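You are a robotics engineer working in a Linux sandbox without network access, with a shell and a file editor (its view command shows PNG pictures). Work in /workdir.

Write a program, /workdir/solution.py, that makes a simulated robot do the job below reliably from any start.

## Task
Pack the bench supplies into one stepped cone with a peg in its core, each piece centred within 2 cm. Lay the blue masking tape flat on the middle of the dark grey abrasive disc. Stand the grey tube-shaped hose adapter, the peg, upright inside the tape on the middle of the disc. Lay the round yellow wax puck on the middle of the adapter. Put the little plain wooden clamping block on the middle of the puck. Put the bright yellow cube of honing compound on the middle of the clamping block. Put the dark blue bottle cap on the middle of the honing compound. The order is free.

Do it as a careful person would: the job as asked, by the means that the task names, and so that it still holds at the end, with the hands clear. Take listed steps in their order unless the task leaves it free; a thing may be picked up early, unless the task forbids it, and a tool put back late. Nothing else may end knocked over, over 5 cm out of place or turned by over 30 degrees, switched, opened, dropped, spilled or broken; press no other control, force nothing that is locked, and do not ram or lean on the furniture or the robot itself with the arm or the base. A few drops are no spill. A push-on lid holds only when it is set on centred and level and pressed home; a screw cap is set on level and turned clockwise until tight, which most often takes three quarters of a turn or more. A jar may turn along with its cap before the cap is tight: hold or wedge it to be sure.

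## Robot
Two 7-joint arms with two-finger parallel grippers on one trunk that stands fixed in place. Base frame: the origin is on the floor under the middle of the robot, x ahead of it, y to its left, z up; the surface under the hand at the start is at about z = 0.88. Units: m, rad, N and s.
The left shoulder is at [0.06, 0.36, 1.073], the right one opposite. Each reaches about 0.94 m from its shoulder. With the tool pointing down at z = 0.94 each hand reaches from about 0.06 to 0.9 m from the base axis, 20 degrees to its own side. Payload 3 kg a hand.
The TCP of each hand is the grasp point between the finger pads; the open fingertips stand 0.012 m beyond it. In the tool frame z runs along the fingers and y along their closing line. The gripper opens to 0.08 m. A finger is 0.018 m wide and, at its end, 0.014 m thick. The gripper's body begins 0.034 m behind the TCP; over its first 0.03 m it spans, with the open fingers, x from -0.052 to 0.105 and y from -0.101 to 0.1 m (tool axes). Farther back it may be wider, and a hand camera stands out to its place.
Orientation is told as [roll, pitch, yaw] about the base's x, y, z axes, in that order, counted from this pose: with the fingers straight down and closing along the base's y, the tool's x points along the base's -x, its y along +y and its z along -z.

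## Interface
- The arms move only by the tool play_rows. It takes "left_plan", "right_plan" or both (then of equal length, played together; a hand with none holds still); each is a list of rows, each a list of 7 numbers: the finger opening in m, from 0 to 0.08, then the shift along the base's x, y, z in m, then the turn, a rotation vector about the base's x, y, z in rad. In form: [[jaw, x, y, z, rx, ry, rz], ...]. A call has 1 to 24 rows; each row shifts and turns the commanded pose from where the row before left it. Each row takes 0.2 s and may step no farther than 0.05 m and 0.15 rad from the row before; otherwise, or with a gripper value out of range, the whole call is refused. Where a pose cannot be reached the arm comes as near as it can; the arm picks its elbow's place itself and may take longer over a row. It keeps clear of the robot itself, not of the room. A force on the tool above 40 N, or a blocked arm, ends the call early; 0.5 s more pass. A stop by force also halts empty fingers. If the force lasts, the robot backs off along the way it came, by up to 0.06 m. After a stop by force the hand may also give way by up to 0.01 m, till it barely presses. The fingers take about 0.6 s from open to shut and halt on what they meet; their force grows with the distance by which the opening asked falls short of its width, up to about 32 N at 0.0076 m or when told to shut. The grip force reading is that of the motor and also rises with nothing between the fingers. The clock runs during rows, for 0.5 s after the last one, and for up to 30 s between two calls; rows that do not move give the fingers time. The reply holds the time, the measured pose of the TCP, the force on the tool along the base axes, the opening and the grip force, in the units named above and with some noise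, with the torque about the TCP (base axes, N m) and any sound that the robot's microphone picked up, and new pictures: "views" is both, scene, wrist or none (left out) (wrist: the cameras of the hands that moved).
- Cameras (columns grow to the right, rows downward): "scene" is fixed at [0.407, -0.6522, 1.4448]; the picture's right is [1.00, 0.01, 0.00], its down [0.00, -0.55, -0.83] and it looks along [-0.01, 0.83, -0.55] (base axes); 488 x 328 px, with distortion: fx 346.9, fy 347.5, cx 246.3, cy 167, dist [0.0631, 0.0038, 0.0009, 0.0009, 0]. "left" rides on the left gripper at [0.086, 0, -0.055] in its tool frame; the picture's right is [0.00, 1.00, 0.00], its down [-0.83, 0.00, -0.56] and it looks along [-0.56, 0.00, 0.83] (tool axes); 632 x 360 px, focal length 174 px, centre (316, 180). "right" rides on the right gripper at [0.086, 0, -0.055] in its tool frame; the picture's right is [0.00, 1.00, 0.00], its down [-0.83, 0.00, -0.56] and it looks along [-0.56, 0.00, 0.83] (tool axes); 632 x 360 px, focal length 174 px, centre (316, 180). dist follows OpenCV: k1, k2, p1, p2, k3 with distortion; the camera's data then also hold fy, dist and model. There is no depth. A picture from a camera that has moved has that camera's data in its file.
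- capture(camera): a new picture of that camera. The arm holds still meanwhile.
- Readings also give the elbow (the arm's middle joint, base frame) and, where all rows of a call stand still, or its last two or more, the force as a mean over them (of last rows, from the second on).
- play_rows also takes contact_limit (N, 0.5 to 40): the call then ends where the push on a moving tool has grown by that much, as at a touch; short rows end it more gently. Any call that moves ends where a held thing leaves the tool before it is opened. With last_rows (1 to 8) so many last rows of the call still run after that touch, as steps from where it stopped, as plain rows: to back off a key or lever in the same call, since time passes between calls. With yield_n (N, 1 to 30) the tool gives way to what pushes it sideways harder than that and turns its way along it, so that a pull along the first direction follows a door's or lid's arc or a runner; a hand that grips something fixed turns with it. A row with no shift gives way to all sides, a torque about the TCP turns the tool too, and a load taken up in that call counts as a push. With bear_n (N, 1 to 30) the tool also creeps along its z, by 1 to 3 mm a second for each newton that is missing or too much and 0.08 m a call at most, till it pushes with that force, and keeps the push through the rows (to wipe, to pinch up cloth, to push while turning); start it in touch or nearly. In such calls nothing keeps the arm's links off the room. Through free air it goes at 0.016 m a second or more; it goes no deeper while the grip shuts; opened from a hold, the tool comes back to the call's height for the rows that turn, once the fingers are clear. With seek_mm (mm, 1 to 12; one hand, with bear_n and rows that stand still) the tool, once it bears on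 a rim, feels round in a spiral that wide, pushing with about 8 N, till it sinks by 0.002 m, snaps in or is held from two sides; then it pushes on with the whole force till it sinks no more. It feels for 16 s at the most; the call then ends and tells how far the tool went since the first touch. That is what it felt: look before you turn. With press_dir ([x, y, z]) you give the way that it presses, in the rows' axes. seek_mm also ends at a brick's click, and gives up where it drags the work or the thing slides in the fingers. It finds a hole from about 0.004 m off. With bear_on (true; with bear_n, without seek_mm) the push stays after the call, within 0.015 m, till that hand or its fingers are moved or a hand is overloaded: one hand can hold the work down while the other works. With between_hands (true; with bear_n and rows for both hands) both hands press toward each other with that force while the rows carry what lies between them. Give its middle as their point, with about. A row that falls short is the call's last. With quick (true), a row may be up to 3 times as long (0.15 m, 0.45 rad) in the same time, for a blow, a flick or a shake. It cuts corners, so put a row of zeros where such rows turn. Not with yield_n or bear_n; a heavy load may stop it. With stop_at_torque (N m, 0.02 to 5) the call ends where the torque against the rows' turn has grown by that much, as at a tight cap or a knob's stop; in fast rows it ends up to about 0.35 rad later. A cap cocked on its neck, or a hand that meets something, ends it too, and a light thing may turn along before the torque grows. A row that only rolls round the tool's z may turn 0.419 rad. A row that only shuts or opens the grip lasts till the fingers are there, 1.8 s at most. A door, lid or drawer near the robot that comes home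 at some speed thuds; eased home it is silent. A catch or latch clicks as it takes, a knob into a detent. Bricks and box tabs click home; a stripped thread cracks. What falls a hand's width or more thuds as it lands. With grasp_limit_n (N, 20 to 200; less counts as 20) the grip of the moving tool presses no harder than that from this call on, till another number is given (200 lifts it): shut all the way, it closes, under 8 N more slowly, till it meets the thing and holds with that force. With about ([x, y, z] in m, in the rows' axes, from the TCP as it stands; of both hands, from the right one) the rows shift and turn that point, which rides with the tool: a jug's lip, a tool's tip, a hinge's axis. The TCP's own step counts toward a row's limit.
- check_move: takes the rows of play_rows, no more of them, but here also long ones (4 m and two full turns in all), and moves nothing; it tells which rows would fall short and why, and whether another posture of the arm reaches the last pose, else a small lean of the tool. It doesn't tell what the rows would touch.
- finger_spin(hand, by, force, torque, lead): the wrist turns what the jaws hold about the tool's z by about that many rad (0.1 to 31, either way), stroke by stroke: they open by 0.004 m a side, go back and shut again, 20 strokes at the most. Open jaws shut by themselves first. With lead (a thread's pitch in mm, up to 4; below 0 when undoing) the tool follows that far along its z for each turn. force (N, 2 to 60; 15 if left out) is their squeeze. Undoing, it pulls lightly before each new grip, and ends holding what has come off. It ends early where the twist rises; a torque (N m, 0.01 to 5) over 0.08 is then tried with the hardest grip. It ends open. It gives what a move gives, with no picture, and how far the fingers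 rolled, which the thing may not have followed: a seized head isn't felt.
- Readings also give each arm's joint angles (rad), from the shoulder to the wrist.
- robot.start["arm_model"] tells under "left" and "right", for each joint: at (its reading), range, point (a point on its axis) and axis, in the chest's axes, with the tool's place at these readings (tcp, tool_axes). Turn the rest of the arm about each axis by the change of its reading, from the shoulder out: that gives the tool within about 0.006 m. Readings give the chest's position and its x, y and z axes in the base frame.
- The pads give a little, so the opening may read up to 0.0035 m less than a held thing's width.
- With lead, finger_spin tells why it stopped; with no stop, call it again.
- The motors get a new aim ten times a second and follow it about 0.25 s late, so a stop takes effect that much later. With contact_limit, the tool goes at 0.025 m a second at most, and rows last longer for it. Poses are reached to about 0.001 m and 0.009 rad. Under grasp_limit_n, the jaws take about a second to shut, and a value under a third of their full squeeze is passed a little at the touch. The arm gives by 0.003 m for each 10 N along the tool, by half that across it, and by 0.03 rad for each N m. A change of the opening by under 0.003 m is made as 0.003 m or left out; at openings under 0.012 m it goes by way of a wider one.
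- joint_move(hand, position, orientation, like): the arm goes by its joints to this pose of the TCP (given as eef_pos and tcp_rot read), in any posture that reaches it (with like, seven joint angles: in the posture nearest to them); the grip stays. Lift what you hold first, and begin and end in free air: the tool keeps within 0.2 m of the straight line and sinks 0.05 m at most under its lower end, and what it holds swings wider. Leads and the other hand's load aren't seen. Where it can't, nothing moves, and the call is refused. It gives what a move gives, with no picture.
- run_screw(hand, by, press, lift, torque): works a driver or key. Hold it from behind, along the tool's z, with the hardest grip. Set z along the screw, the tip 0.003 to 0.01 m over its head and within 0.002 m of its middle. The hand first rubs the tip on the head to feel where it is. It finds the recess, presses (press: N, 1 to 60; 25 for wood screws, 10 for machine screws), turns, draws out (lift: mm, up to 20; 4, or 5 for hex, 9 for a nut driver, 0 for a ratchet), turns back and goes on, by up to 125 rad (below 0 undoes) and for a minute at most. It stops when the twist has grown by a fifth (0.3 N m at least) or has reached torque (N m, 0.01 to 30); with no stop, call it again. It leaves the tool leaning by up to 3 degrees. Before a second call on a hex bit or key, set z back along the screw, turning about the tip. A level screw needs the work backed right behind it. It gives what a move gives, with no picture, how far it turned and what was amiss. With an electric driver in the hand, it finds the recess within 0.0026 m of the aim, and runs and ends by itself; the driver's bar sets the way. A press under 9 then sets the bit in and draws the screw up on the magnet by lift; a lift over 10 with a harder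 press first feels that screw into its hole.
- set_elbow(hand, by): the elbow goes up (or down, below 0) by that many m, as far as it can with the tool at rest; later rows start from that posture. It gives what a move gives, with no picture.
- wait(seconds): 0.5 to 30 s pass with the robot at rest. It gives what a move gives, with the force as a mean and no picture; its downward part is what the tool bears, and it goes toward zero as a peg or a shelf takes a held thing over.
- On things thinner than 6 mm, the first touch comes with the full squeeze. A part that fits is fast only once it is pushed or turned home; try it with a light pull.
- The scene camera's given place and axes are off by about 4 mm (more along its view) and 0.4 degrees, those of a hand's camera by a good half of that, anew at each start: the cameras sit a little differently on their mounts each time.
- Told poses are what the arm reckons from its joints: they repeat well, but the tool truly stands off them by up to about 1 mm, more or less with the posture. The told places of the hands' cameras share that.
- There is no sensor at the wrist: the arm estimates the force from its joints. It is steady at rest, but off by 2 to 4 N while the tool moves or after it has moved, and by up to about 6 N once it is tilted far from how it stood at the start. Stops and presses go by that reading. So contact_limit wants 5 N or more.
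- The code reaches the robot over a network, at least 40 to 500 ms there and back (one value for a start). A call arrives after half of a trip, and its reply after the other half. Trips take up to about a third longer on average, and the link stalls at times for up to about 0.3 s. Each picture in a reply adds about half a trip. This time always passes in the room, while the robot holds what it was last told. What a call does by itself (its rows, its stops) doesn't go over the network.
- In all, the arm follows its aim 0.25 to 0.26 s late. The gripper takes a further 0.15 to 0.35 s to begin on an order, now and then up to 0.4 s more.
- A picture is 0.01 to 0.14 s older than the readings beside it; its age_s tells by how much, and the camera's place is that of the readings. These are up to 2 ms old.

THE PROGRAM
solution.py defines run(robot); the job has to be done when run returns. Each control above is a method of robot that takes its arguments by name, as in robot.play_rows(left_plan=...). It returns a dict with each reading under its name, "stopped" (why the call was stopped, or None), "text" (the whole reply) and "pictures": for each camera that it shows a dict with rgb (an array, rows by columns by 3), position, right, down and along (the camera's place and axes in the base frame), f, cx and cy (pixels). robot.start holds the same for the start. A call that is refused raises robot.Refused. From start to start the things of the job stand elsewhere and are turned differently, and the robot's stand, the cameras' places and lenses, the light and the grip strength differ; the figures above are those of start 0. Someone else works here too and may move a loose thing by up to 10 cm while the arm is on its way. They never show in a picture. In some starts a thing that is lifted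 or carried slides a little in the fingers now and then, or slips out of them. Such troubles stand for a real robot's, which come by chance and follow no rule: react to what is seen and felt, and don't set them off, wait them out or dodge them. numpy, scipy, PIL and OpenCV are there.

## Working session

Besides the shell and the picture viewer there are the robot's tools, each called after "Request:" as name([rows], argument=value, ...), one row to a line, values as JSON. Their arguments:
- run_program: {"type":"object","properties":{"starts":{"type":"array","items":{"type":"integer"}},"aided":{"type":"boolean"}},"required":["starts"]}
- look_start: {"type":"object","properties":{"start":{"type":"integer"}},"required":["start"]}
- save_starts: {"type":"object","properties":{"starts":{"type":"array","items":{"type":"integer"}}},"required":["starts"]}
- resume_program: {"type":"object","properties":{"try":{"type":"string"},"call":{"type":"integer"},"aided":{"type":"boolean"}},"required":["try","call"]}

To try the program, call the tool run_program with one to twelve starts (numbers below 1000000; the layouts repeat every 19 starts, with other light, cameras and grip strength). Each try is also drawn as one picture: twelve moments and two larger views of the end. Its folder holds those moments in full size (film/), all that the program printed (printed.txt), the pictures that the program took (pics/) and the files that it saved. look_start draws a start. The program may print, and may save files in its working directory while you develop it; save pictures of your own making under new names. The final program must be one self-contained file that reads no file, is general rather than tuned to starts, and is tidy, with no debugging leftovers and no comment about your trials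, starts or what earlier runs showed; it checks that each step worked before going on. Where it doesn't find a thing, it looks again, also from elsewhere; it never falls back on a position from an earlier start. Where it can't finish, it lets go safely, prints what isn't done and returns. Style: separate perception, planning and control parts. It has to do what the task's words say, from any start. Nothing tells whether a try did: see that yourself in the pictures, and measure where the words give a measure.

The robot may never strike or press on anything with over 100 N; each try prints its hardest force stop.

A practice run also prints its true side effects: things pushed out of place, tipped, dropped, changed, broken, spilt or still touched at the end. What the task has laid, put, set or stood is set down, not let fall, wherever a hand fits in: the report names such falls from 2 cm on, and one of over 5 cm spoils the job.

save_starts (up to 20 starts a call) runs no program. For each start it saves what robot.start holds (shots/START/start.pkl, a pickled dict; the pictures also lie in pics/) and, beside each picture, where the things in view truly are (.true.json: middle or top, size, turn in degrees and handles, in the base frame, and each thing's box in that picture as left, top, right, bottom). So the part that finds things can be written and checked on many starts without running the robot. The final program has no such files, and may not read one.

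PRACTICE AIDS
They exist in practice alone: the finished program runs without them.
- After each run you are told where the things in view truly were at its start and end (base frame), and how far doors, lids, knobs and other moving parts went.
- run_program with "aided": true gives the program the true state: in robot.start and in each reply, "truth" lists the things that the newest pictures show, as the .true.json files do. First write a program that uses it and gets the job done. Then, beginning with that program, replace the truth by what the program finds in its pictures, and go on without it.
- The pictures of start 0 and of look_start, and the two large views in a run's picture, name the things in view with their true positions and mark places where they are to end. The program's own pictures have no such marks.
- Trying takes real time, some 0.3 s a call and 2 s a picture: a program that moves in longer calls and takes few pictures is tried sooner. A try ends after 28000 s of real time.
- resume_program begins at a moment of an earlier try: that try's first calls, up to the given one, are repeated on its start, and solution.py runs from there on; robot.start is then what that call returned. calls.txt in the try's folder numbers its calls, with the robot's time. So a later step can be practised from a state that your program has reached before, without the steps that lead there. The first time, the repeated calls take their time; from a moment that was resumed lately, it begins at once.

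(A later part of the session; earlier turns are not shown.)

```bash
cd /workdir && ls && wc -l src/*.py && cat dev/make.sh && cat src/p1_model.py src/p2_pieces.py
```

```text
dev
pics
runs
shots
solution.py
src
start0
  132 src/p1_model.py
  171 src/p2_pieces.py
  304 src/p3_see.py
  319 src/p4_search.py
  334 src/p5_plan.py
  422 src/p6_control.py
 1682 total
#!/bin/bash
cd /workdir; cat src/p[0-9]*.py > solution.py
[ -n "$1" ] && cat dev/wrap.py >> solution.py
[ "$1" = drop ] && cat dev/drop.py >> solution.py && echo "SEED = $2; PROB = $3" >> solution.py
python3 -m py_compile solution.py && wc -l solution.py; rm -rf __pycache__
"""Stacks the bench supplies into one stepped cone.

The file has four parts: the models of the pieces and the hand, perception
(silhouette fitting in the hand cameras' pictures), planning (grips, set-downs
and carrying paths) and control (the arms and the job itself).
"""
import math
from collections import Counter
from dataclasses import dataclass, replace
from enum import Enum

import cv2
import numpy as np
from scipy import ndimage
from scipy.optimize import least_squares
from scipy.spatial import ConvexHull
from scipy.spatial.transform import Rotation

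# =============================================================================
# Models
# =============================================================================

BENCH_Z = 0.88
UP = np.array([0.0, 0.0, 1.0])
TOOL_DOWN = np.diag([-1.0, 1.0, -1.0])
SHOULDERS = {"left": np.array([0.06, 0.36, 1.073]), "right": np.array([0.06, -0.36, 1.073])}
HANDS = tuple(SHOULDERS)


def turn(vector):
    """The rotation matrix of a rotation vector."""
    return cv2.Rodrigues(np.asarray(vector, float))[0]


def turn_between(start, end):
    """The rotation vector, about the base's axes, from one orientation to another."""
    return Rotation.from_matrix(end @ start.T).as_rotvec()


def tool_axes(yaw=0.0, pitch=0.0, roll=0.0):
    return Rotation.from_euler("xyz", [roll, pitch, yaw]).as_matrix() @ TOOL_DOWN


def unit(vector):
    return vector / max(np.linalg.norm(vector), 1e-12)


def angle_between(a, b):
    return math.acos(np.clip(unit(a) @ unit(b), -1.0, 1.0))


def apart(a, b):
    """The distance of two places as seen from above."""
    return math.hypot(a[0] - b[0], a[1] - b[1])


def upright(direction):
    """The smallest rotation that makes a direction point up."""
    direction = np.asarray(direction, float)
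    axis = np.cross(direction, UP)
    if np.linalg.norm(axis) < 1e-9:
        axis = np.array([1.0, 0.0, 0.0])
    return turn(unit(axis) * angle_between(direction, UP))


def ramp(value, zero, one):
    """Runs from 0 at `zero` to 1 at `one`."""
    return np.clip((value - zero) / (one - zero), 0.0, 1.0)


@dataclass
class Pose:
    axes: np.ndarray
    place: np.ndarray

    def __matmul__(self, other):
        return Pose(self.axes @ other.axes, self.apply(other.place))

    def apply(self, points):
        return points @ self.axes.T + self.place

    def local(self, points):
        return (points - self.place) @ self.axes

    def inverse(self):
        return Pose(self.axes.T, -self.axes.T @ self.place)

    def shifted(self, shift):
        return Pose(self.axes, self.place + shift)

    def is_near(self, other, distance, angle):
        return (np.linalg.norm(self.place - other.place) <= distance
                and np.linalg.norm(turn_between(self.axes, other.axes)) <= angle)


class Solid:
    """A convex body."""

    def __init__(self, corners):
        self.corners = np.asarray(corners, float)
        self.planes = np.unique(ConvexHull(self.corners).equations.round(6), axis=0)

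    def hides(self, points, eye, margin):
        """Which of the points cannot be seen from the eye."""
        sight = eye - points
        sight /= np.linalg.norm(sight, axis=1, keepdims=True)
        height = points @ self.planes[:, :3].T + self.planes[:, 3] - margin
        slope = sight @ self.planes[:, :3].T
        reach = -height / np.where(np.abs(slope) < 1e-9, 1e-9, slope)
        enter = np.where(slope < 0, reach, -np.inf).max(axis=1)
        leave = np.where(slope >= 0, reach, np.inf).min(axis=1)
        return ((leave > np.maximum(enter, 4 * margin))
                & (enter < np.linalg.norm(eye - points, axis=1)))


def circle(radius, z, count=48):
    angles = np.linspace(0, 2 * math.pi, count, endpoint=False)
    return np.c_[radius * np.cos(angles), radius * np.sin(angles), np.full(count, z)]


def revolved(*rings):
    """The convex body through circles given as (radius, z)."""
    return Solid(np.vstack([circle(radius, z) for radius, z in rings]))


def prism(*levels):
    """The convex body through rectangles given as (half x, half y, z)."""
    return Solid([(i * x, j * y, z) for x, y, z in levels for i in (-1, 1) for j in (-1, 1)])


def box(xs, ys, zs):
    return Solid([(x, y, z) for x in xs for y in ys for z in zs])


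# How much a colour looks like each material. Colours are given against the
# bench's wood: red = log(R/G), blue = log(B/G), light = log(G).

def like_grey(red, blue, light):
    return (ramp(blue, 0.05, 0.10) * ramp(blue, 0.32, 0.24)
            * ramp(red, -0.01, -0.04) * ramp(red, -0.24, -0.17))


def like_disc(red, blue, light):
    return like_grey(red, blue, light) * ramp(light, -0.2, -0.4) * ramp(light, -2.0, -1.5)


def like_adapter(red, blue, light):
    pale = like_grey(red, blue, light) * ramp(light, 0.25, 0.05)
    bore = ramp(light, -1.0, -1.4) * ramp(blue, 0.32, 0.24) * ramp(red - blue, 0.15, 0.0)
    return np.maximum(pale, bore)


def like_tape(red, blue, light):
    return ramp(blue, 0.25, 0.45) * ramp(red, -0.14, -0.28)


def like_cap(red, blue, light):
    return (ramp(blue, 0.17, 0.28) * ramp(red, -0.07, -0.12) * ramp(red, -0.40, -0.30)
            * ramp(light, -0.3, -0.55))


def warm_hue(red, blue):
    """About 0 for lemon yellow, 0.2 for wax, 0.4 for pale wood and 0.6 for dark wood."""
    return red / np.maximum(red - blue, 0.05)


def like_puck(red, blue, light):
    hue = warm_hue(red, blue)
    return ramp(red - blue, 0.22, 0.38) * ramp(hue, 0.02, 0.07) * ramp(hue, 0.32, 0.25)


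def like_block(red, blue, light):
    hue = warm_hue(red, blue)
    return ramp(red - blue, 0.10, 0.22) * ramp(hue, 0.21, 0.28) * ramp(hue, 0.60, 0.50)


def like_compound(red, blue, light):
    return ramp(red - blue, 0.30, 0.55) * ramp(warm_hue(red, blue), 0.09, 0.04)


def like_bench(red, blue, light):
    not_grey = ramp(red - blue + 0.2 * np.minimum(light, 0), -0.16, -0.10)
    not_pink = ramp(red + 0.5 * blue, 0.06, 0.035)
    return ramp(red - blue, 0.21, 0.14) * not_grey * not_pink * ramp(light, -0.75, -0.5)


@dataclass
class Pinch:
    """A place where the fingers can take a piece, in its frame."""
    middle: tuple
    line: tuple
    width: float
    cost: float = 0.0


@dataclass(eq=False)
class Piece:
    """A piece's frame lies in its middle, with z up as it is to be stacked."""
    name: str
    parts: list
    colour: object
    pinches: tuple = ()
    round: bool = True
    ups: tuple = ((0, 0, 1),)    # which of its directions are to point up in the stack
    spare_ups: tuple = ()        # which will do where it cannot be turned that way
    lying_ups: tuple = ()        # which others may point up after a fall
    bore: float = 0.0            # the radius at which a ring's colour ends inside
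    pale: bool = False           # whether it also ends where its hue goes on darker

    def __post_init__(self):
        self.corners = np.vstack([part.corners for part in self.parts])
        self.height = np.ptp(self.corners[:, 2])
        self.radius = np.linalg.norm(self.corners[:, :2], axis=1).max()

    def foot(self, pose):
        return pose.apply(self.corners)[:, 2].min()

    def top(self, pose):
        return pose.apply(self.corners)[:, 2].max()

    def resting(self, axes, xy, level):
        """Its pose when it rests at a level, turned as given."""
        pose = Pose(axes, np.array([xy[0], xy[1], 0.0]))
        return pose.shifted(UP * (level - self.foot(pose)))

    def tilt(self, pose):
        return min(angle_between(pose.axes @ up, UP) for up in self.ups + self.spare_ups)


X, Y = (1, 0, 0), (0, 1, 0)
MIDDLE = (0, 0, 0)
EITHER_WAY = ((0, 0, 1), (0, 0, -1))

DISC = Piece("abrasive disc", [revolved((0.0685, -0.0043), (0.0685, 0.0043))], like_disc)
TAPE = Piece(
    "masking tape", [revolved((0.056, -0.0125), (0.056, 0.0125))], like_tape,
    (Pinch((0, 0.047, 0), Y, 0.018), Pinch((0, -0.047, 0), Y, 0.018)), ups=EITHER_WAY, bore=0.041)
ADAPTER = Piece(
    "hose adapter",
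    [revolved((0.026, -0.045), (0.029, -0.014)), revolved((0.031, -0.014), (0.032, 0.017)),
     revolved((0.033, 0.017), (0.0335, 0.045))], like_adapter,
    (Pinch((0, 0, 0.023), Y, 0.067), Pinch((0, 0, 0.034), Y, 0.067, 1.0),
     Pinch((0, 0, -0.028), Y, 0.054, 5.0)),
    spare_ups=((0, 0, -1),), lying_ups=((1, 0, -0.09),), pale=True)
PUCK = Piece(
    "wax puck", [revolved((0.0352, -0.011), (0.036, -0.009), (0.036, 0.009), (0.035, 0.011))],
    like_puck, (Pinch(MIDDLE, Y, 0.072),), ups=EITHER_WAY, lying_ups=(X,))
BLOCK = Piece(
    "clamping block", [prism((0.024, 0.0198, -0.013), (0.024, 0.0198, 0.013))], like_block,
    (Pinch(MIDDLE, X, 0.048), Pinch(MIDDLE, Y, 0.04), Pinch(MIDDLE, (0, 0, 1), 0.026)),
    round=False, ups=EITHER_WAY, spare_ups=(Y, X))
COMPOUND = Piece(
    "honing compound",
    [Solid(np.vstack([
        prism((0.016, 0.0174, -0.013), (0.017, 0.0187, -0.0105)).corners,
        prism((0.017, 0.0097, 0.011), (0.016, 0.0075, 0.013)).corners + (0, 0.0018, 0)]))],
    like_compound,
    (Pinch(MIDDLE, X, 0.036), Pinch(MIDDLE, Y, 0.038, 12.0), Pinch(MIDDLE, (0, 0, 1), 0.026)),
    round=False, spare_ups=(X, (-1, 0, 0), (0, 0, -1)), lying_ups=((0, -1, -0.33), (0, 1, -0.5)))
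CAP = Piece(
    "bottle cap", [revolved((0.0148, -0.008), (0.0148, 0.006), (0.014, 0.008))], like_cap,
    (Pinch(MIDDLE, Y, 0.03),), ups=EITHER_WAY, lying_ups=(X,))

PIECES = (DISC, TAPE, ADAPTER, PUCK, BLOCK, COMPOUND, CAP)
SUPPORT = {TAPE: DISC, ADAPTER: DISC, PUCK: ADAPTER, BLOCK: PUCK, COMPOUND: BLOCK, CAP: COMPOUND}

FINGER_TIP = 0.012
FULL_OPENING = 0.08
PALM_DEPTH = 0.034
PALM = box((-0.028, 0.028), (-0.101, 0.101), (-0.06, -PALM_DEPTH))


def finger_solids(opening):
    """The fingertips and their shanks, in the tool's frame."""
    solids = []
    for side in (-1, 1):
        inner = side * opening / 2
        solids.append(box((-0.009, 0.009), (inner, inner + side * 0.014), (-0.01, FINGER_TIP)))
        solids.append(Solid([(x, inner + side * y, z) for x in (-0.011, 0.011)
                             for y, z in ((0.005, -0.008), (0.016, -0.008),
                                          (0.014, -0.036), (0.036, -0.036))]))
    return solids


def finger_points(opening):
    """Points on the fingers' undersides and outer faces, in the tool's frame."""
    profile = ((0.0, FINGER_TIP), (0.007, FINGER_TIP), (0.014, FINGER_TIP), (0.016, -0.008),
               (0.026, -0.022))
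    return np.array([(x, side * (opening / 2 + y), z)
                     for side in (-1, 1) for x in (-0.009, 0.0, 0.009) for y, z in profile])


def patch(xs, ys, z, spacing):
    spans = [np.linspace(low, high, math.ceil((high - low) / spacing) + 1) for low, high in (xs, ys)]
    return np.array([(x, y, z) for x in spans[0] for y in spans[1]])


# The gripper's flat body, the camera's stalk across it and the wrist's column.
BODY_POINTS = np.vstack(
    [patch((-0.034, 0.034), (-0.103, 0.103), z, spacing)
     for z, spacing in ((-PALM_DEPTH, 0.013), (-0.065, 0.025), (-0.1, 0.025), (-0.15, 0.035))]
    + [patch((-0.054, 0.107), (-0.028, 0.028), z, 0.015) for z in (-PALM_DEPTH, -0.075)]
    + [circle(0.055, z, 12) for z in (-0.12, -0.17, -0.22, -0.27)])
```

```bash
cd /workdir && cat src/p3_see.py
```

```text
# =============================================================================
# Perception
# =============================================================================

class Mount:
    """How a hand camera truly sits against its told place, in its own axes, and its cast."""

    SPREAD = np.array([0.002, 0.002, 0.003, 0.004, 0.004, 0.004])

    def __init__(self):
        self.set(np.zeros(6))
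        self.woods = []     # the colour of the bench in the first pictures, taken from high up

    def set(self, error):
        self.error = np.array(error)
        self.offset = Pose(turn(error[3:]), self.error[:3])


class View:
    """One picture of a hand camera."""

    # Edges are told mainly by hue, since shadows and highlights shift those of brightness.
    EDGE_MIX = np.array([[1.0, 0.0, 0.1], [-1.1, -0.9, 0.1], [0.0, 1.0, 0.1]], np.float32)

    def __init__(self, picture, mount, tool, opening):
        self.mount, self.tool = mount, tool
        axes = np.array([picture["right"], picture["down"], picture["along"]], float).T
        self.told = Pose(Rotation.from_matrix(axes).as_matrix(), np.array(picture["position"]))
        self.focal = np.array([picture["f"], picture.get("fy", picture["f"])])
        self.centre = np.array([picture["cx"], picture["cy"]]) - 0.5
        self.rgb = cv2.GaussianBlur(np.asarray(picture["rgb"], np.float32), (0, 0), 0.6)
        self.size = np.array(self.rgb.shape[1::-1])
        self.gripper = [(solid, tool) for solid in finger_solids(opening) + [PALM]]
        self.open_field = self._open_field()
        self.colours = self._against_bench()
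        self.edge_colours = self.rgb @ self.EDGE_MIX
        self._likeness = {}

    @property
    def camera(self):
        return self.told @ self.mount.offset

    def project(self, points):
        """Pixels and depths of points."""
        local = self.camera.local(points)
        depth = local[..., 2]
        return local[..., :2] / np.maximum(depth, 1e-3)[..., None] * self.focal + self.centre, depth

    def contains(self, pixels, border=0):
        return ((pixels >= border) & (pixels <= self.size - 1 - border)).all(axis=-1)

    def likeness(self, colour):
        if colour not in self._likeness:
            self._likeness[colour] = colour(*self.colours).astype(np.float32)
        return self._likeness[colour]

    def _open_field(self):
        """1 where the gripper doesn't stand in the picture."""
        mask = np.ones(self.rgb.shape[:2], np.uint8)
        for solid, pose in self.gripper:
            pixels = self.project(pose.apply(solid.corners))[0].round().astype(np.int32)
            cv2.fillConvexPoly(mask, cv2.convexHull(pixels), 0)
        return cv2.erode(mask, np.ones((11, 11), np.uint8)).astype(np.float32)

    def _against_bench(self):
        """The picture's colours, freed of exposure and cast by the bench's wood."""
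        logs = np.log(self.rgb + 6)
        planes = [logs[..., 0] - logs[..., 1], logs[..., 2] - logs[..., 1], logs[..., 1]]
        few = np.dstack(planes)[::3, ::3][self.open_field[::3, ::3] > 0]
        woods = self.mount.woods
        if len(woods) < 8:
            woods.append(typical(few, np.array([0.16, -0.2, 5.15]), (0.12, 0.125, 0.5)))
        red, blue, light = np.median(woods, axis=0)
        light = typical(few, np.array([red, blue, light]), (0.04, 0.06, 0.45))[2]
        return [plane - np.float32(wood) for plane, wood in zip(planes, (red, blue, light))]


def typical(colours, guess, spread):
    """The median of the colours near a guess; the guess if there are few."""
    near = colours[(np.abs(colours - guess) < spread).all(axis=1)]
    return np.median(near, axis=0) if len(near) > 200 else guess


def sample(image, pixels):
    pixels = np.asarray(pixels, np.float32)
    return cv2.remap(image, pixels[..., 0], pixels[..., 1], cv2.INTER_LINEAR,
                     borderMode=cv2.BORDER_REPLICATE)


def along_polygon(points, pixels, spacing):
    """Evenly spaced points on a closed polygon, with its outward normals in the picture."""
    steps = np.roll(pixels, -1, axis=0) - pixels
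    lengths = np.linalg.norm(steps, axis=1) + 1e-9
    ends = np.cumsum(lengths)
    count = int(np.clip(ends[-1] / spacing, 20, 70))
    at = (np.arange(count) + 0.5) * ends[-1] / count
    edge = np.searchsorted(ends, at)
    share = 1 - (ends[edge] - at) / lengths[edge]
    on_edge = points[edge] + share[:, None] * (np.roll(points, -1, axis=0) - points)[edge]
    normals = steps[edge][:, ::-1] * (1, -1) / lengths[edge, None]
    outward = np.sign((normals * (pixels[edge] - pixels.mean(axis=0))).sum())
    return on_edge, normals * outward


def outline(piece, pose, view, others):
    """Points of a piece's outline in its frame, their normals, and the share in sight."""
    eye = view.camera.place
    points, normals = [], []
    for part in piece.parts:
        pixels, depth = view.project(pose.apply(part.corners))
        if depth.min() < 0.015:
            return np.zeros((0, 3)), np.zeros((0, 2)), 0.0
        order = cv2.convexHull(pixels.astype(np.float32), returnPoints=False)[:, 0]
        rim, rim_normals = along_polygon(part.corners[order], pixels[order], 3.0)
        keep = np.ones(len(rim), bool)
        for other in piece.parts:
            if other is not part:
                beyond = rim + 0.1 * (rim - pose.local(eye)) / np.linalg.norm(rim - pose.local(eye))
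                keep &= ~other.hides(beyond, pose.local(eye), -1e-4)
        points.append(rim[keep])
        normals.append(rim_normals[keep])
    if piece.bore and abs(pose.local(eye)[2]) > 0.3 * np.linalg.norm(pose.local(eye)):
        ring = circle(piece.bore, math.copysign(piece.height / 2, pose.local(eye)[2]))
        rim, rim_normals = along_polygon(ring, view.project(pose.apply(ring))[0], 3.0)
        points.append(rim)
        normals.append(-rim_normals)
    points, normals = np.vstack(points), np.vstack(normals)
    seen = in_sight(pose.apply(points), view, others)
    return points[seen], normals[seen], seen.mean()


def in_sight(points, view, others):
    eye = view.camera.place
    pixels, depth = view.project(points)
    seen = view.contains(pixels, 3) & (depth > 0.015)
    for solid, pose in view.gripper + others:
        if seen.any():
            seen[seen] = ~solid.hides(pose.local(points[seen]), pose.local(eye), 0.0015)
    return seen


@dataclass
class Edges:
    """Where a picture shows a piece's edge, across each point of its expected outline."""
    view: View
    points: np.ndarray
    normals: np.ndarray
    pixels: np.ndarray
    weights: np.ndarray
    share: float

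    def misses(self, pose):
        return ((self.view.project(pose.apply(self.points))[0] - self.pixels) * self.normals).sum(1)


def find_edges(piece, pose, view, others, reach):
    """Looks up to `reach` metres to either side of the outline for where its colour ends."""
    points, normals, share = outline(piece, pose, view, others)
    if len(points) < 6:
        return None
    pixels, depth = view.project(pose.apply(points))
    span = float(np.clip(reach * view.focal[0] / depth.mean(), 2.5, 22))
    offsets = np.arange(-math.ceil(span) - 4, math.ceil(span) + 4.1, 0.5)
    lines = pixels[:, None] + offsets[None, :, None] * normals[:, None]
    like = ndimage.uniform_filter1d(sample(view.likeness(piece.colour), lines), 3, axis=1)
    ending = np.clip(np.roll(like, 5, axis=1) - np.roll(like, -5, axis=1), 0, 1)
    if piece.pale:
        light = sample(view.colours[2], lines)
        darkening = ramp(np.roll(light, 3, axis=1) - np.roll(light, -3, axis=1), 0.1, 0.6)
        ending = np.maximum(ending, darkening * np.roll(like, 5, axis=1))
    colours = sample(view.edge_colours, lines)
    steep = np.linalg.norm(np.roll(colours, -1, axis=1) - np.roll(colours, 1, axis=1), axis=2)
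    score = ending * np.sqrt(steep) * np.exp(-0.5 * (offsets / span) ** 2) * (abs(offsets) <= span)
    rows = np.arange(len(points))
    rough = np.clip(score.argmax(axis=1), 4, len(offsets) - 5)
    near = rough[:, None] + np.arange(-3, 4)
    pull = steep[rows[:, None], near]
    pull = np.clip(pull - 0.6 * pull.max(axis=1, keepdims=True), 0, None) + 1e-6
    found = (offsets[near] * pull).sum(axis=1) / pull.sum(axis=1)
    weights = ramp(ending[rows, rough], 0.15, 0.6) * (score.max(axis=1) > 0)
    return Edges(view, points, normals, pixels + found[:, None] * normals, weights, share)


@dataclass
class Sighting:
    pose: Pose
    match: float    # share of the outline in sight on which the pictures show its edge
    fill: float     # how much its face has its colour
    share: float    # share of the outline in sight in the best picture

    @property
    def quality(self):
        return self.match * ramp(self.fill, 0.0, 0.7) * ramp(self.share, 0.05, 0.3)


UNSEEN = Sighting(None, 0.0, 0.0, 0.0)


def best_of(sightings):
    return max(sightings, key=lambda sighting: sighting.quality, default=UNSEEN)


def freedom(slide, rise=0.0, yaw=0.0, lean=0.0):
    """The spread of a pose along and about the base's axes."""
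    return np.diag([slide, slide, rise, lean, lean, yaw])


def on_level(piece, pose):
    """The spread of a piece that only slides and turns on what it rests on."""
    return freedom(0.02, yaw=0.0 if piece.round and abs(pose.axes[2, 2]) > 0.9 else 0.4)


def in_fingers(tool):
    """The spread of a piece that may have slid between the pads."""
    x, y, z = tool.axes.T
    spread = np.zeros((6, 6))
    spread[:3, :3] = np.c_[0.004 * x, 0.001 * y, 0.005 * z]
    spread[3:, 3:] = np.c_[0.01 * x, 0.08 * y, 0.02 * z]
    return spread


def fit(piece, start, views, spread, others=(), reaches=(0.012, 0.008, 0.004, 0.003)):
    """Shifts and turns a piece from a first guess till its outline lies on the pictures' edges.

    The columns of `spread` are the likely ways of change, as shift and turn.
    """
    others, amounts, pose = list(others), np.zeros(6), start
    for reach in reaches:
        edges = [e for v in views if (e := find_edges(piece, pose, v, others, reach))]
        for blur in (4.0, 2.0, 1.0):
            normal, gradient = np.eye(6), -amounts
            for edge in edges:
                misses, slopes = edge.misses(pose), edge_slopes(edge, pose) @ spread
                scale = max(0.7, blur * 100 * reach)
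                weights = edge.weights / (1 + (misses / scale) ** 2) ** 2
                normal = normal + slopes.T @ (slopes * weights[:, None])
                gradient = gradient - slopes.T @ (misses * weights)
            amounts = amounts + np.linalg.solve(normal, gradient)
            change = spread @ amounts
            pose = Pose(turn(change[3:]) @ start.axes, start.place + change[:3])
    return judge(piece, pose, views, others)


def edge_slopes(edge, pose):
    """How the outline moves across itself, in pixels, as the piece shifts and turns."""
    camera, arms = edge.view.camera, edge.points @ pose.axes.T
    local = camera.local(arms + pose.place)
    across = edge.normals * edge.view.focal / local[:, 2:]
    by_shift = np.c_[across, -(across * local[:, :2]).sum(1) / local[:, 2]] @ camera.axes.T
    return np.c_[by_shift, np.cross(arms, by_shift)]


def judge(piece, pose, views, others=()):
    """How well the pictures bear out a pose."""
    hits, total, coloured, probed, share = 0.0, 0, 0.0, 0, 0.0
    for view in views:
        edge = find_edges(piece, pose, view, list(others), 0.004)
        if edge is None:
            continue
        rim = pose.apply(edge.points)
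        slack = 0.9 + 0.0008 * view.focal[0] / view.project(rim)[1].mean()
        hits += (edge.weights * ramp(np.abs(edge.misses(pose)), 1.5 * slack, 0.7 * slack)).sum()
        total += len(rim)
        share = max(share, edge.share)
        outward = edge.normals @ view.camera.axes[:, :2].T
        face = rim - np.array([0.003, 0.006, 0.009])[:, None, None] * outward
        bare = in_sight(face.reshape(-1, 3), view, list(others)).reshape(face.shape[:2])
        coloured += sample(view.likeness(piece.colour), view.project(face)[0])[bare].sum()
        probed += bare.sum()
    return Sighting(pose, hits / max(total, 1), float(coloured + 2) / (probed + 4), share)


def calibrate(mounts, views, poses):
    """Refines the cameras' mounts and the places of the pieces on the bench together."""
    pieces = list(poses)

    def unpack(values):
        for k, mount in enumerate(mounts):
            mount.set(values[6 * k:6 * k + 6] * Mount.SPREAD)
        changes = values[6 * len(mounts):].reshape(-1, 3) * (0.01, 0.01, 0.3)
        return {piece: Pose(turn(UP * yaw) @ poses[piece].axes, poses[piece].place + (x, y, 0))
                for piece, (x, y, yaw) in zip(pieces, changes)}

    def misses(values, edges):
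        moved = unpack(values)
        return np.concatenate([3 * values] + [e.weights * e.misses(moved[p]) for p, e in edges])

    values = np.concatenate([m.error / Mount.SPREAD for m in mounts] + [np.zeros(3 * len(pieces))])
    for reach in (0.008, 0.004):
        moved = unpack(values)
        edges = [(piece, edge) for piece in pieces for view in views
                 if (edge := find_edges(piece, moved[piece], view, solids(moved, piece), reach))
                 and edge.weights.mean() > 0.5]
        values = least_squares(misses, values, args=(edges,), loss="soft_l1", f_scale=0.7,
                               max_nfev=12).x
    return unpack(values)


def solids(poses, leave_out=None):
    """The bodies of the pieces whose poses are known."""
    return [(part, pose) for piece, pose in poses.items() if piece is not leave_out
            for part in piece.parts]
```

```bash
cd /workdir && cat src/p4_search.py
```

```text
class Chart:
    """A grid over the bench."""

    CELL = 0.005
    ORIGIN = np.array([0.15, -0.9])
    SHAPE = (181, 361)
    XY = np.moveaxis(np.indices(SHAPE), 0, -1) * CELL + ORIGIN

    @classmethod
    def cells(cls, points):
        """The indices of the cells under points."""
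        index = np.rint((points[..., :2] - cls.ORIGIN) / cls.CELL).astype(int)
        return tuple(np.clip(index[..., k], 0, cls.SHAPE[k] - 1) for k in (0, 1))

    @classmethod
    def disk(cls, radius):
        span = np.arange(-math.ceil(radius / cls.CELL), math.ceil(radius / cls.CELL) + 1)
        return np.hypot(span[:, None], span) * cls.CELL <= radius + 1e-6

    @classmethod
    def widened(cls, heights, radius):
        return cv2.dilate(heights, cls.disk(radius).astype(np.uint8))

    @classmethod
    def ring_mean(cls, image, inner, outer):
        span = np.arange(-math.ceil(outer / cls.CELL), math.ceil(outer / cls.CELL) + 1)
        radii = np.hypot(span[:, None], span) * cls.CELL
        kernel = ((radii >= inner) & (radii <= outer)).astype(np.float32)
        return cv2.filter2D(image, -1, kernel / kernel.sum(), borderType=cv2.BORDER_CONSTANT)

    @classmethod
    def seen_from(cls, view, image, field, z):
        """A picture laid on the grid at a height, and how much each cell counts in it."""
        pixels, depth = view.project(np.dstack([cls.XY, np.full(cls.SHAPE, z)]))
        pixels = np.clip(pixels, -9, 9999)
        counts = sample(field, pixels) * view.contains(pixels) * (depth > 0.03)
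        return sample(image, pixels), (counts * ramp(depth, 0.8, 0.4)).astype(np.float32)


def field_without(view, bodies, border):
    """1 where neither the gripper nor one of the bodies stands in the picture."""
    mask = np.ones(view.open_field.shape, np.uint8)
    for solid, pose in bodies:
        pixels, depth = view.project(pose.apply(solid.corners))
        if depth.min() > 0.01:
            cv2.fillConvexPoly(mask, cv2.convexHull(pixels.round().astype(np.int32)), 0)
    return view.open_field * cv2.erode(mask, np.ones((2 * border + 1,) * 2, np.uint8))


def field_for(piece, view, known):
    """1 where the picture may show a piece: not on a known one, unless in the other's colour."""
    field = view.open_field
    for other, pose in known.items():
        stands_out = view.likeness(piece.colour) > view.likeness(other.colour) + 0.2
        field = field * np.maximum(field_without(view, solids({other: pose}), 0), stands_out)
    return field


def colour_votes(views, fields, colour, z):
    """For each cell at a height: how many pictures show a colour there, and how many see it."""
    votes, voters = 0.0, 0.0
    for view, field in zip(views, fields):
        like, counts = Chart.seen_from(view, view.likeness(colour), field, z)
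        votes, voters = votes + like * counts, voters + counts
    return votes, voters


def chart_bench(views):
    """How far inside the bench's edge each cell lies; below zero outside."""
    votes, voters = colour_votes(views, [view.open_field for view in views], like_bench, BENCH_Z)
    patches = ndimage.label(ndimage.binary_opening(votes > 0.6 * voters + 0.1, Chart.disk(0.01)))[0]
    largest = patches == 1 + np.argmax(np.bincount(patches.ravel(), minlength=2)[1:])
    top = np.zeros(Chart.SHAPE, np.uint8)
    if largest.any():
        cv2.fillConvexPoly(top, cv2.convexHull(cv2.findNonZero(largest.astype(np.uint8))), 1)
    return (ndimage.distance_transform_edt(top) - ndimage.distance_transform_edt(1 - top)) * Chart.CELL


def texture_agreement(views, fields, z):
    """How well the pictures' textures coincide when they are laid on the grid at a height."""
    def blur(image, cells):
        return cv2.GaussianBlur(image, (0, 0), cells)

    total = own = weight = own_weight = 0.0
    for view, field in zip(views, fields):
        light, counts = Chart.seen_from(view, blur(view.colours[2], 0.8), field, z)
        grain = light - blur(light * counts, 1.5) / (blur(counts, 1.5) + 1e-4)
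        grain *= counts / np.sqrt(blur(grain ** 2 * counts, 2) / (blur(counts, 2) + 1e-4) + 1.5e-4)
        total, own = total + grain, own + grain ** 2
        weight, own_weight = weight + counts, own_weight + counts ** 2
    return blur(total ** 2 - own, 2) / (blur(weight ** 2 - own_weight, 2) + 0.5)


def chart_clutter(views, poses, inland):
    """The heights of all things but the pieces; 0 where the bench is bare.

    What hides the bench's wood from every side gives an upper bound, which is
    lowered where the pictures' textures show a surface under it.
    """
    fields = [field_without(view, solids(poses), 2) for view in views]
    bound, surface, agreed = np.zeros((3,) + Chart.SHAPE, np.float32)
    standing = inland > 0.015
    for piece, pose in poses.items():
        standing &= Chart.widened(footprint(piece, pose), 0.01) == 0
    for z in BENCH_Z + np.arange(0.005, 0.16, 0.005):
        votes, voters = colour_votes(views, fields, like_bench, z)
        if z > BENCH_Z + 0.032:
            standing &= Chart.widened(bound, 0.005) > z - 0.012
        solid = standing & (voters > 0.3) & (votes < np.minimum(0.35 * voters, 1.6))
        solid = ndimage.binary_opening(solid, np.ones((2, 2)))
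        bound[solid] = z + 0.003
        agreement = texture_agreement(views, fields, z) * solid
        surface[agreement > np.maximum(agreed, 0.3)] = z + 0.006
        agreed = np.maximum(agreed, agreement)
    nearby = Chart.widened(surface, 0.04)
    lowered = np.minimum(bound, np.maximum(nearby, BENCH_Z + 0.4 * (bound - BENCH_Z)))
    return np.where(nearby > 0, lowered, bound)


def footprint(piece, pose):
    """A chart with the height of a piece's top wherever it covers the bench."""
    heights = np.zeros(Chart.SHAPE, np.float32)
    cells = np.c_[Chart.cells(pose.apply(piece.corners))[::-1]].astype(np.int32)
    return cv2.fillConvexPoly(heights, cv2.convexHull(cells), float(piece.top(pose)))


def likely_places(piece, views, known, inland, level_sets, count):
    """Points at which the pictures agree on a patch of the piece's colour and size.

    The colour has to show at all heights of a set of levels.
    """
    fields = [field_for(piece, view, known) for view in views]
    found = []
    for levels in level_sets:
        shares = [colour_votes(views, fields, piece.colour, z) for z in levels]
        colour = np.min([votes / (voters + 0.3) for votes, voters in shares], axis=0)
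        around = Chart.ring_mean(colour, piece.radius + 0.008, piece.radius + 0.022)
        score = Chart.ring_mean(colour, piece.bore, 0.85 * piece.radius + 0.002) - around
        if piece.bore:
            score -= 0.5 * Chart.ring_mean(colour, 0, 0.6 * piece.bore)
        peaks = (score == Chart.widened(score, 0.02)) & (score > 0.08) & (inland > 0)
        found += [(value, np.r_[xy, np.mean(levels)])
                  for value, xy in zip(score[peaks], Chart.XY[peaks])]
    places = []
    for _, place in sorted(found, key=lambda item: -item[0]):
        if all(np.linalg.norm(place - other) > 0.025 for other in places):
            places.append(place)
    return places[:count]


def nearest_views(views, place, count):
    """The pictures that show a place from closest by."""
    def shows(view):
        return np.linalg.norm(view.camera.place - place) < 0.55 and in_sight(place[None], view, [])[0]
    return sorted(filter(shows, views), key=lambda v: np.linalg.norm(v.camera.place - place))[:count]


def ways_to_rest(piece, ups):
    """The turns of a piece with one of the directions up, but for those that look alike."""
    for up in ups:
        if piece.round and abs(up[2]) == 1:
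            count = 1
        else:
            count = 12 if piece in (ADAPTER, COMPOUND) else 6
        for step in range(count):
            yield turn(UP * step * math.pi / 6) @ upright(up)


def rough_fits(piece, guesses, views, others, spread=None):
    """Fits from each guess in two of the pictures, the best first."""
    fits = [fit(piece, guess, views[:2], on_level(piece, guess) if spread is None else spread,
                others, (0.014, 0.007)) for guess in guesses]
    return sorted(fits, key=lambda sighting: -sighting.quality)


def fit_on_bench(piece, place, ups, views, others):
    guesses = [piece.resting(axes, place, BENCH_Z) for axes in ways_to_rest(piece, ups)]
    return best_of(fit(piece, rough.pose, views, on_level(piece, rough.pose), others)
                   for rough in rough_fits(piece, guesses, views, others)[:4])


def find_standing(piece, views, known, inland):
    """The best sighting of a piece that stands on the bench the right way up."""
    levels = BENCH_Z + piece.height * np.array([0.9] if piece.bore else [0.2, 0.8])
    return best_of(
        fit_on_bench(piece, place, piece.ups[:1], nearest_views(views, place, 5), solids(known))
        for place in likely_places(piece, views, known, inland, [levels], 6))


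def find_fallen(piece, views, known, inland):
    """The best sighting of a piece however it lies, on the bench or on other things."""
    ups = piece.ups[:1] + piece.spare_ups + piece.lying_ups
    level_sets = [[z] for z in BENCH_Z + np.arange(0.01, 0.2, 0.012)]
    loose, others = freedom(0.015, 0.015, 0.4, 0.3), solids(known)
    flat, propped = [find_standing(piece, views, known, inland)], []
    for place in likely_places(piece, views, known, inland, level_sets, 6):
        near = nearest_views(views, place, 5)
        if place[2] < BENCH_Z + 0.06:
            flat.append(fit_on_bench(piece, place, ups, near, others))
        if len(near) > 1 and best_of(flat).quality < 0.93:
            guesses = [Pose(axes, place) for axes in ways_to_rest(piece, ups)]
            for rough in rough_fits(piece, guesses, near, others, loose)[:3]:
                propped.append(fit(piece, fit(piece, rough.pose, near, loose, others).pose,
                                   near, loose, others))
    flat = best_of(flat)
    propped = best_of(s for s in propped if piece.foot(s.pose) > BENCH_Z - 0.004)
    return propped if propped.quality > flat.quality + 0.06 else flat


class Verdict(Enum):
    SEEN = "the pictures bear its pose out"
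    HIDDEN = "too little of it would be in sight"
    DOUBTFUL = "its colour is there, but its outline does not fit"
    GONE = "other colours show in its place"


class Scene:
    """What is known of the bench and of where the pieces are."""

    SURE = 0.6

    def __init__(self):
        self.poses = {}
        self.inland = np.full(Chart.SHAPE, 1.0)
        self.clutter = np.zeros(Chart.SHAPE, np.float32)

    def find_all(self, views, mounts):
        """Finds the bench and the pieces that stand on it, and sets the cameras right by them."""
        self.inland = chart_bench(views)
        sightings = {piece: find_standing(piece, views, {}, self.inland) for piece in PIECES}
        self.poses = calibrate(mounts, views, {piece: sighting.pose for piece, sighting
                                               in sightings.items() if sighting.quality > 0.4})
        self.inland = chart_bench(views)
        self.poses = {piece: self.poses[piece] for piece in list(self.poses)
                      if self.confirm(piece, views) is Verdict.SEEN}

    def chart(self, views):
        self.clutter = chart_clutter(views, self.poses, self.inland)

    def confirm(self, piece, views, held=()):
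        """Checks a piece's pose in the pictures that show it best, and refines it."""
        pose, others = self.poses[piece], solids(self.poses, piece) + list(held)
        views = [view for view in views if np.linalg.norm(view.camera.place - pose.place) < 0.45
                 and apart(view.camera.place, pose.place) < view.camera.place[2] - BENCH_Z + 0.06]
        views = sorted(views, key=lambda view: -outline(piece, pose, view, others)[2])[:5]
        if not views or outline(piece, pose, views[0], others)[2] < 0.3:
            return Verdict.HIDDEN
        sighting = fit(piece, pose, views, on_level(piece, pose), others)
        if sighting.quality >= self.SURE:
            self.poses[piece] = sighting.pose
            return Verdict.SEEN
        return Verdict.GONE if judge(piece, pose, views, others).fill < 0.25 else Verdict.DOUBTFUL

    def check(self, views, pieces, held=()):
        """Gives verdicts on some pieces and forgets those that are gone.

        A piece that is seen on the stack vouches for the one that bears it.
        """
        verdicts = {}
        for piece in reversed([piece for piece in pieces if piece in self.poses]):
            verdict = self.confirm(piece, views, held)
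            if any(seen is Verdict.SEEN and SUPPORT.get(upper) is piece and self.bears(piece, upper)
                   for upper, seen in verdicts.items()):
                verdict = Verdict.SEEN
            if verdict is Verdict.GONE:
                del self.poses[piece]
            verdicts[piece] = verdict
        return verdicts

    def others(self, piece):
        return {other: pose for other, pose in self.poses.items() if other is not piece}

    def bears(self, lower, upper):
        return (apart(self.poses[lower].place, self.poses[upper].place) < 0.02
                and abs(upper.foot(self.poses[upper]) - lower.top(self.poses[lower])) < 0.005)

    def update(self, views):
        """Checks the pieces in pictures from several sides and seeks those not borne out.

        Gives the places that are worth a closer look for the pieces still missing.
        """
        verdicts, hints = self.check(views, PIECES), []
        for piece in PIECES:
            if verdicts.get(piece) not in (Verdict.SEEN, Verdict.HIDDEN):
                sighting = find_fallen(piece, views, self.others(piece), self.inland)
                if sighting.quality >= self.SURE:
                    self.poses[piece] = sighting.pose
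                elif sighting.quality > 0.1 and piece not in self.poses:
                    hints.append((piece, sighting.pose.place))
        return hints

    def piece_heights(self, leave_out=None):
        heights = np.zeros(Chart.SHAPE, np.float32)
        for piece, pose in self.poses.items():
            if piece is not leave_out:
                heights = np.maximum(heights, footprint(piece, pose))
        return heights


class Load:
    """A piece in the fingers. Its slides are measured against a picture taken at the grip."""

    def __init__(self, piece, pose, view):
        self.piece = piece
        self.in_tool = view.tool.inverse() @ pose
        self.seen = view.tool.inverse() @ fit(piece, pose, [view], in_fingers(view.tool)).pose

    def watch(self, view):
        """Takes note of a slide; tells whether there was one."""
        guesses = [(view.tool @ self.seen).shifted(-UP * sink) for sink in (0.0, 0.008, 0.016)]
        sighting = best_of(fit(self.piece, guess, [view], in_fingers(view.tool)) for guess in guesses)
        if sighting.quality < 0.5 or sighting.pose.is_near(guesses[0], 0.0025, 0.09):
            return False
        seen = view.tool.inverse() @ sighting.pose
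        self.in_tool = seen @ self.seen.inverse() @ self.in_tool
        self.seen = seen
        return True
```

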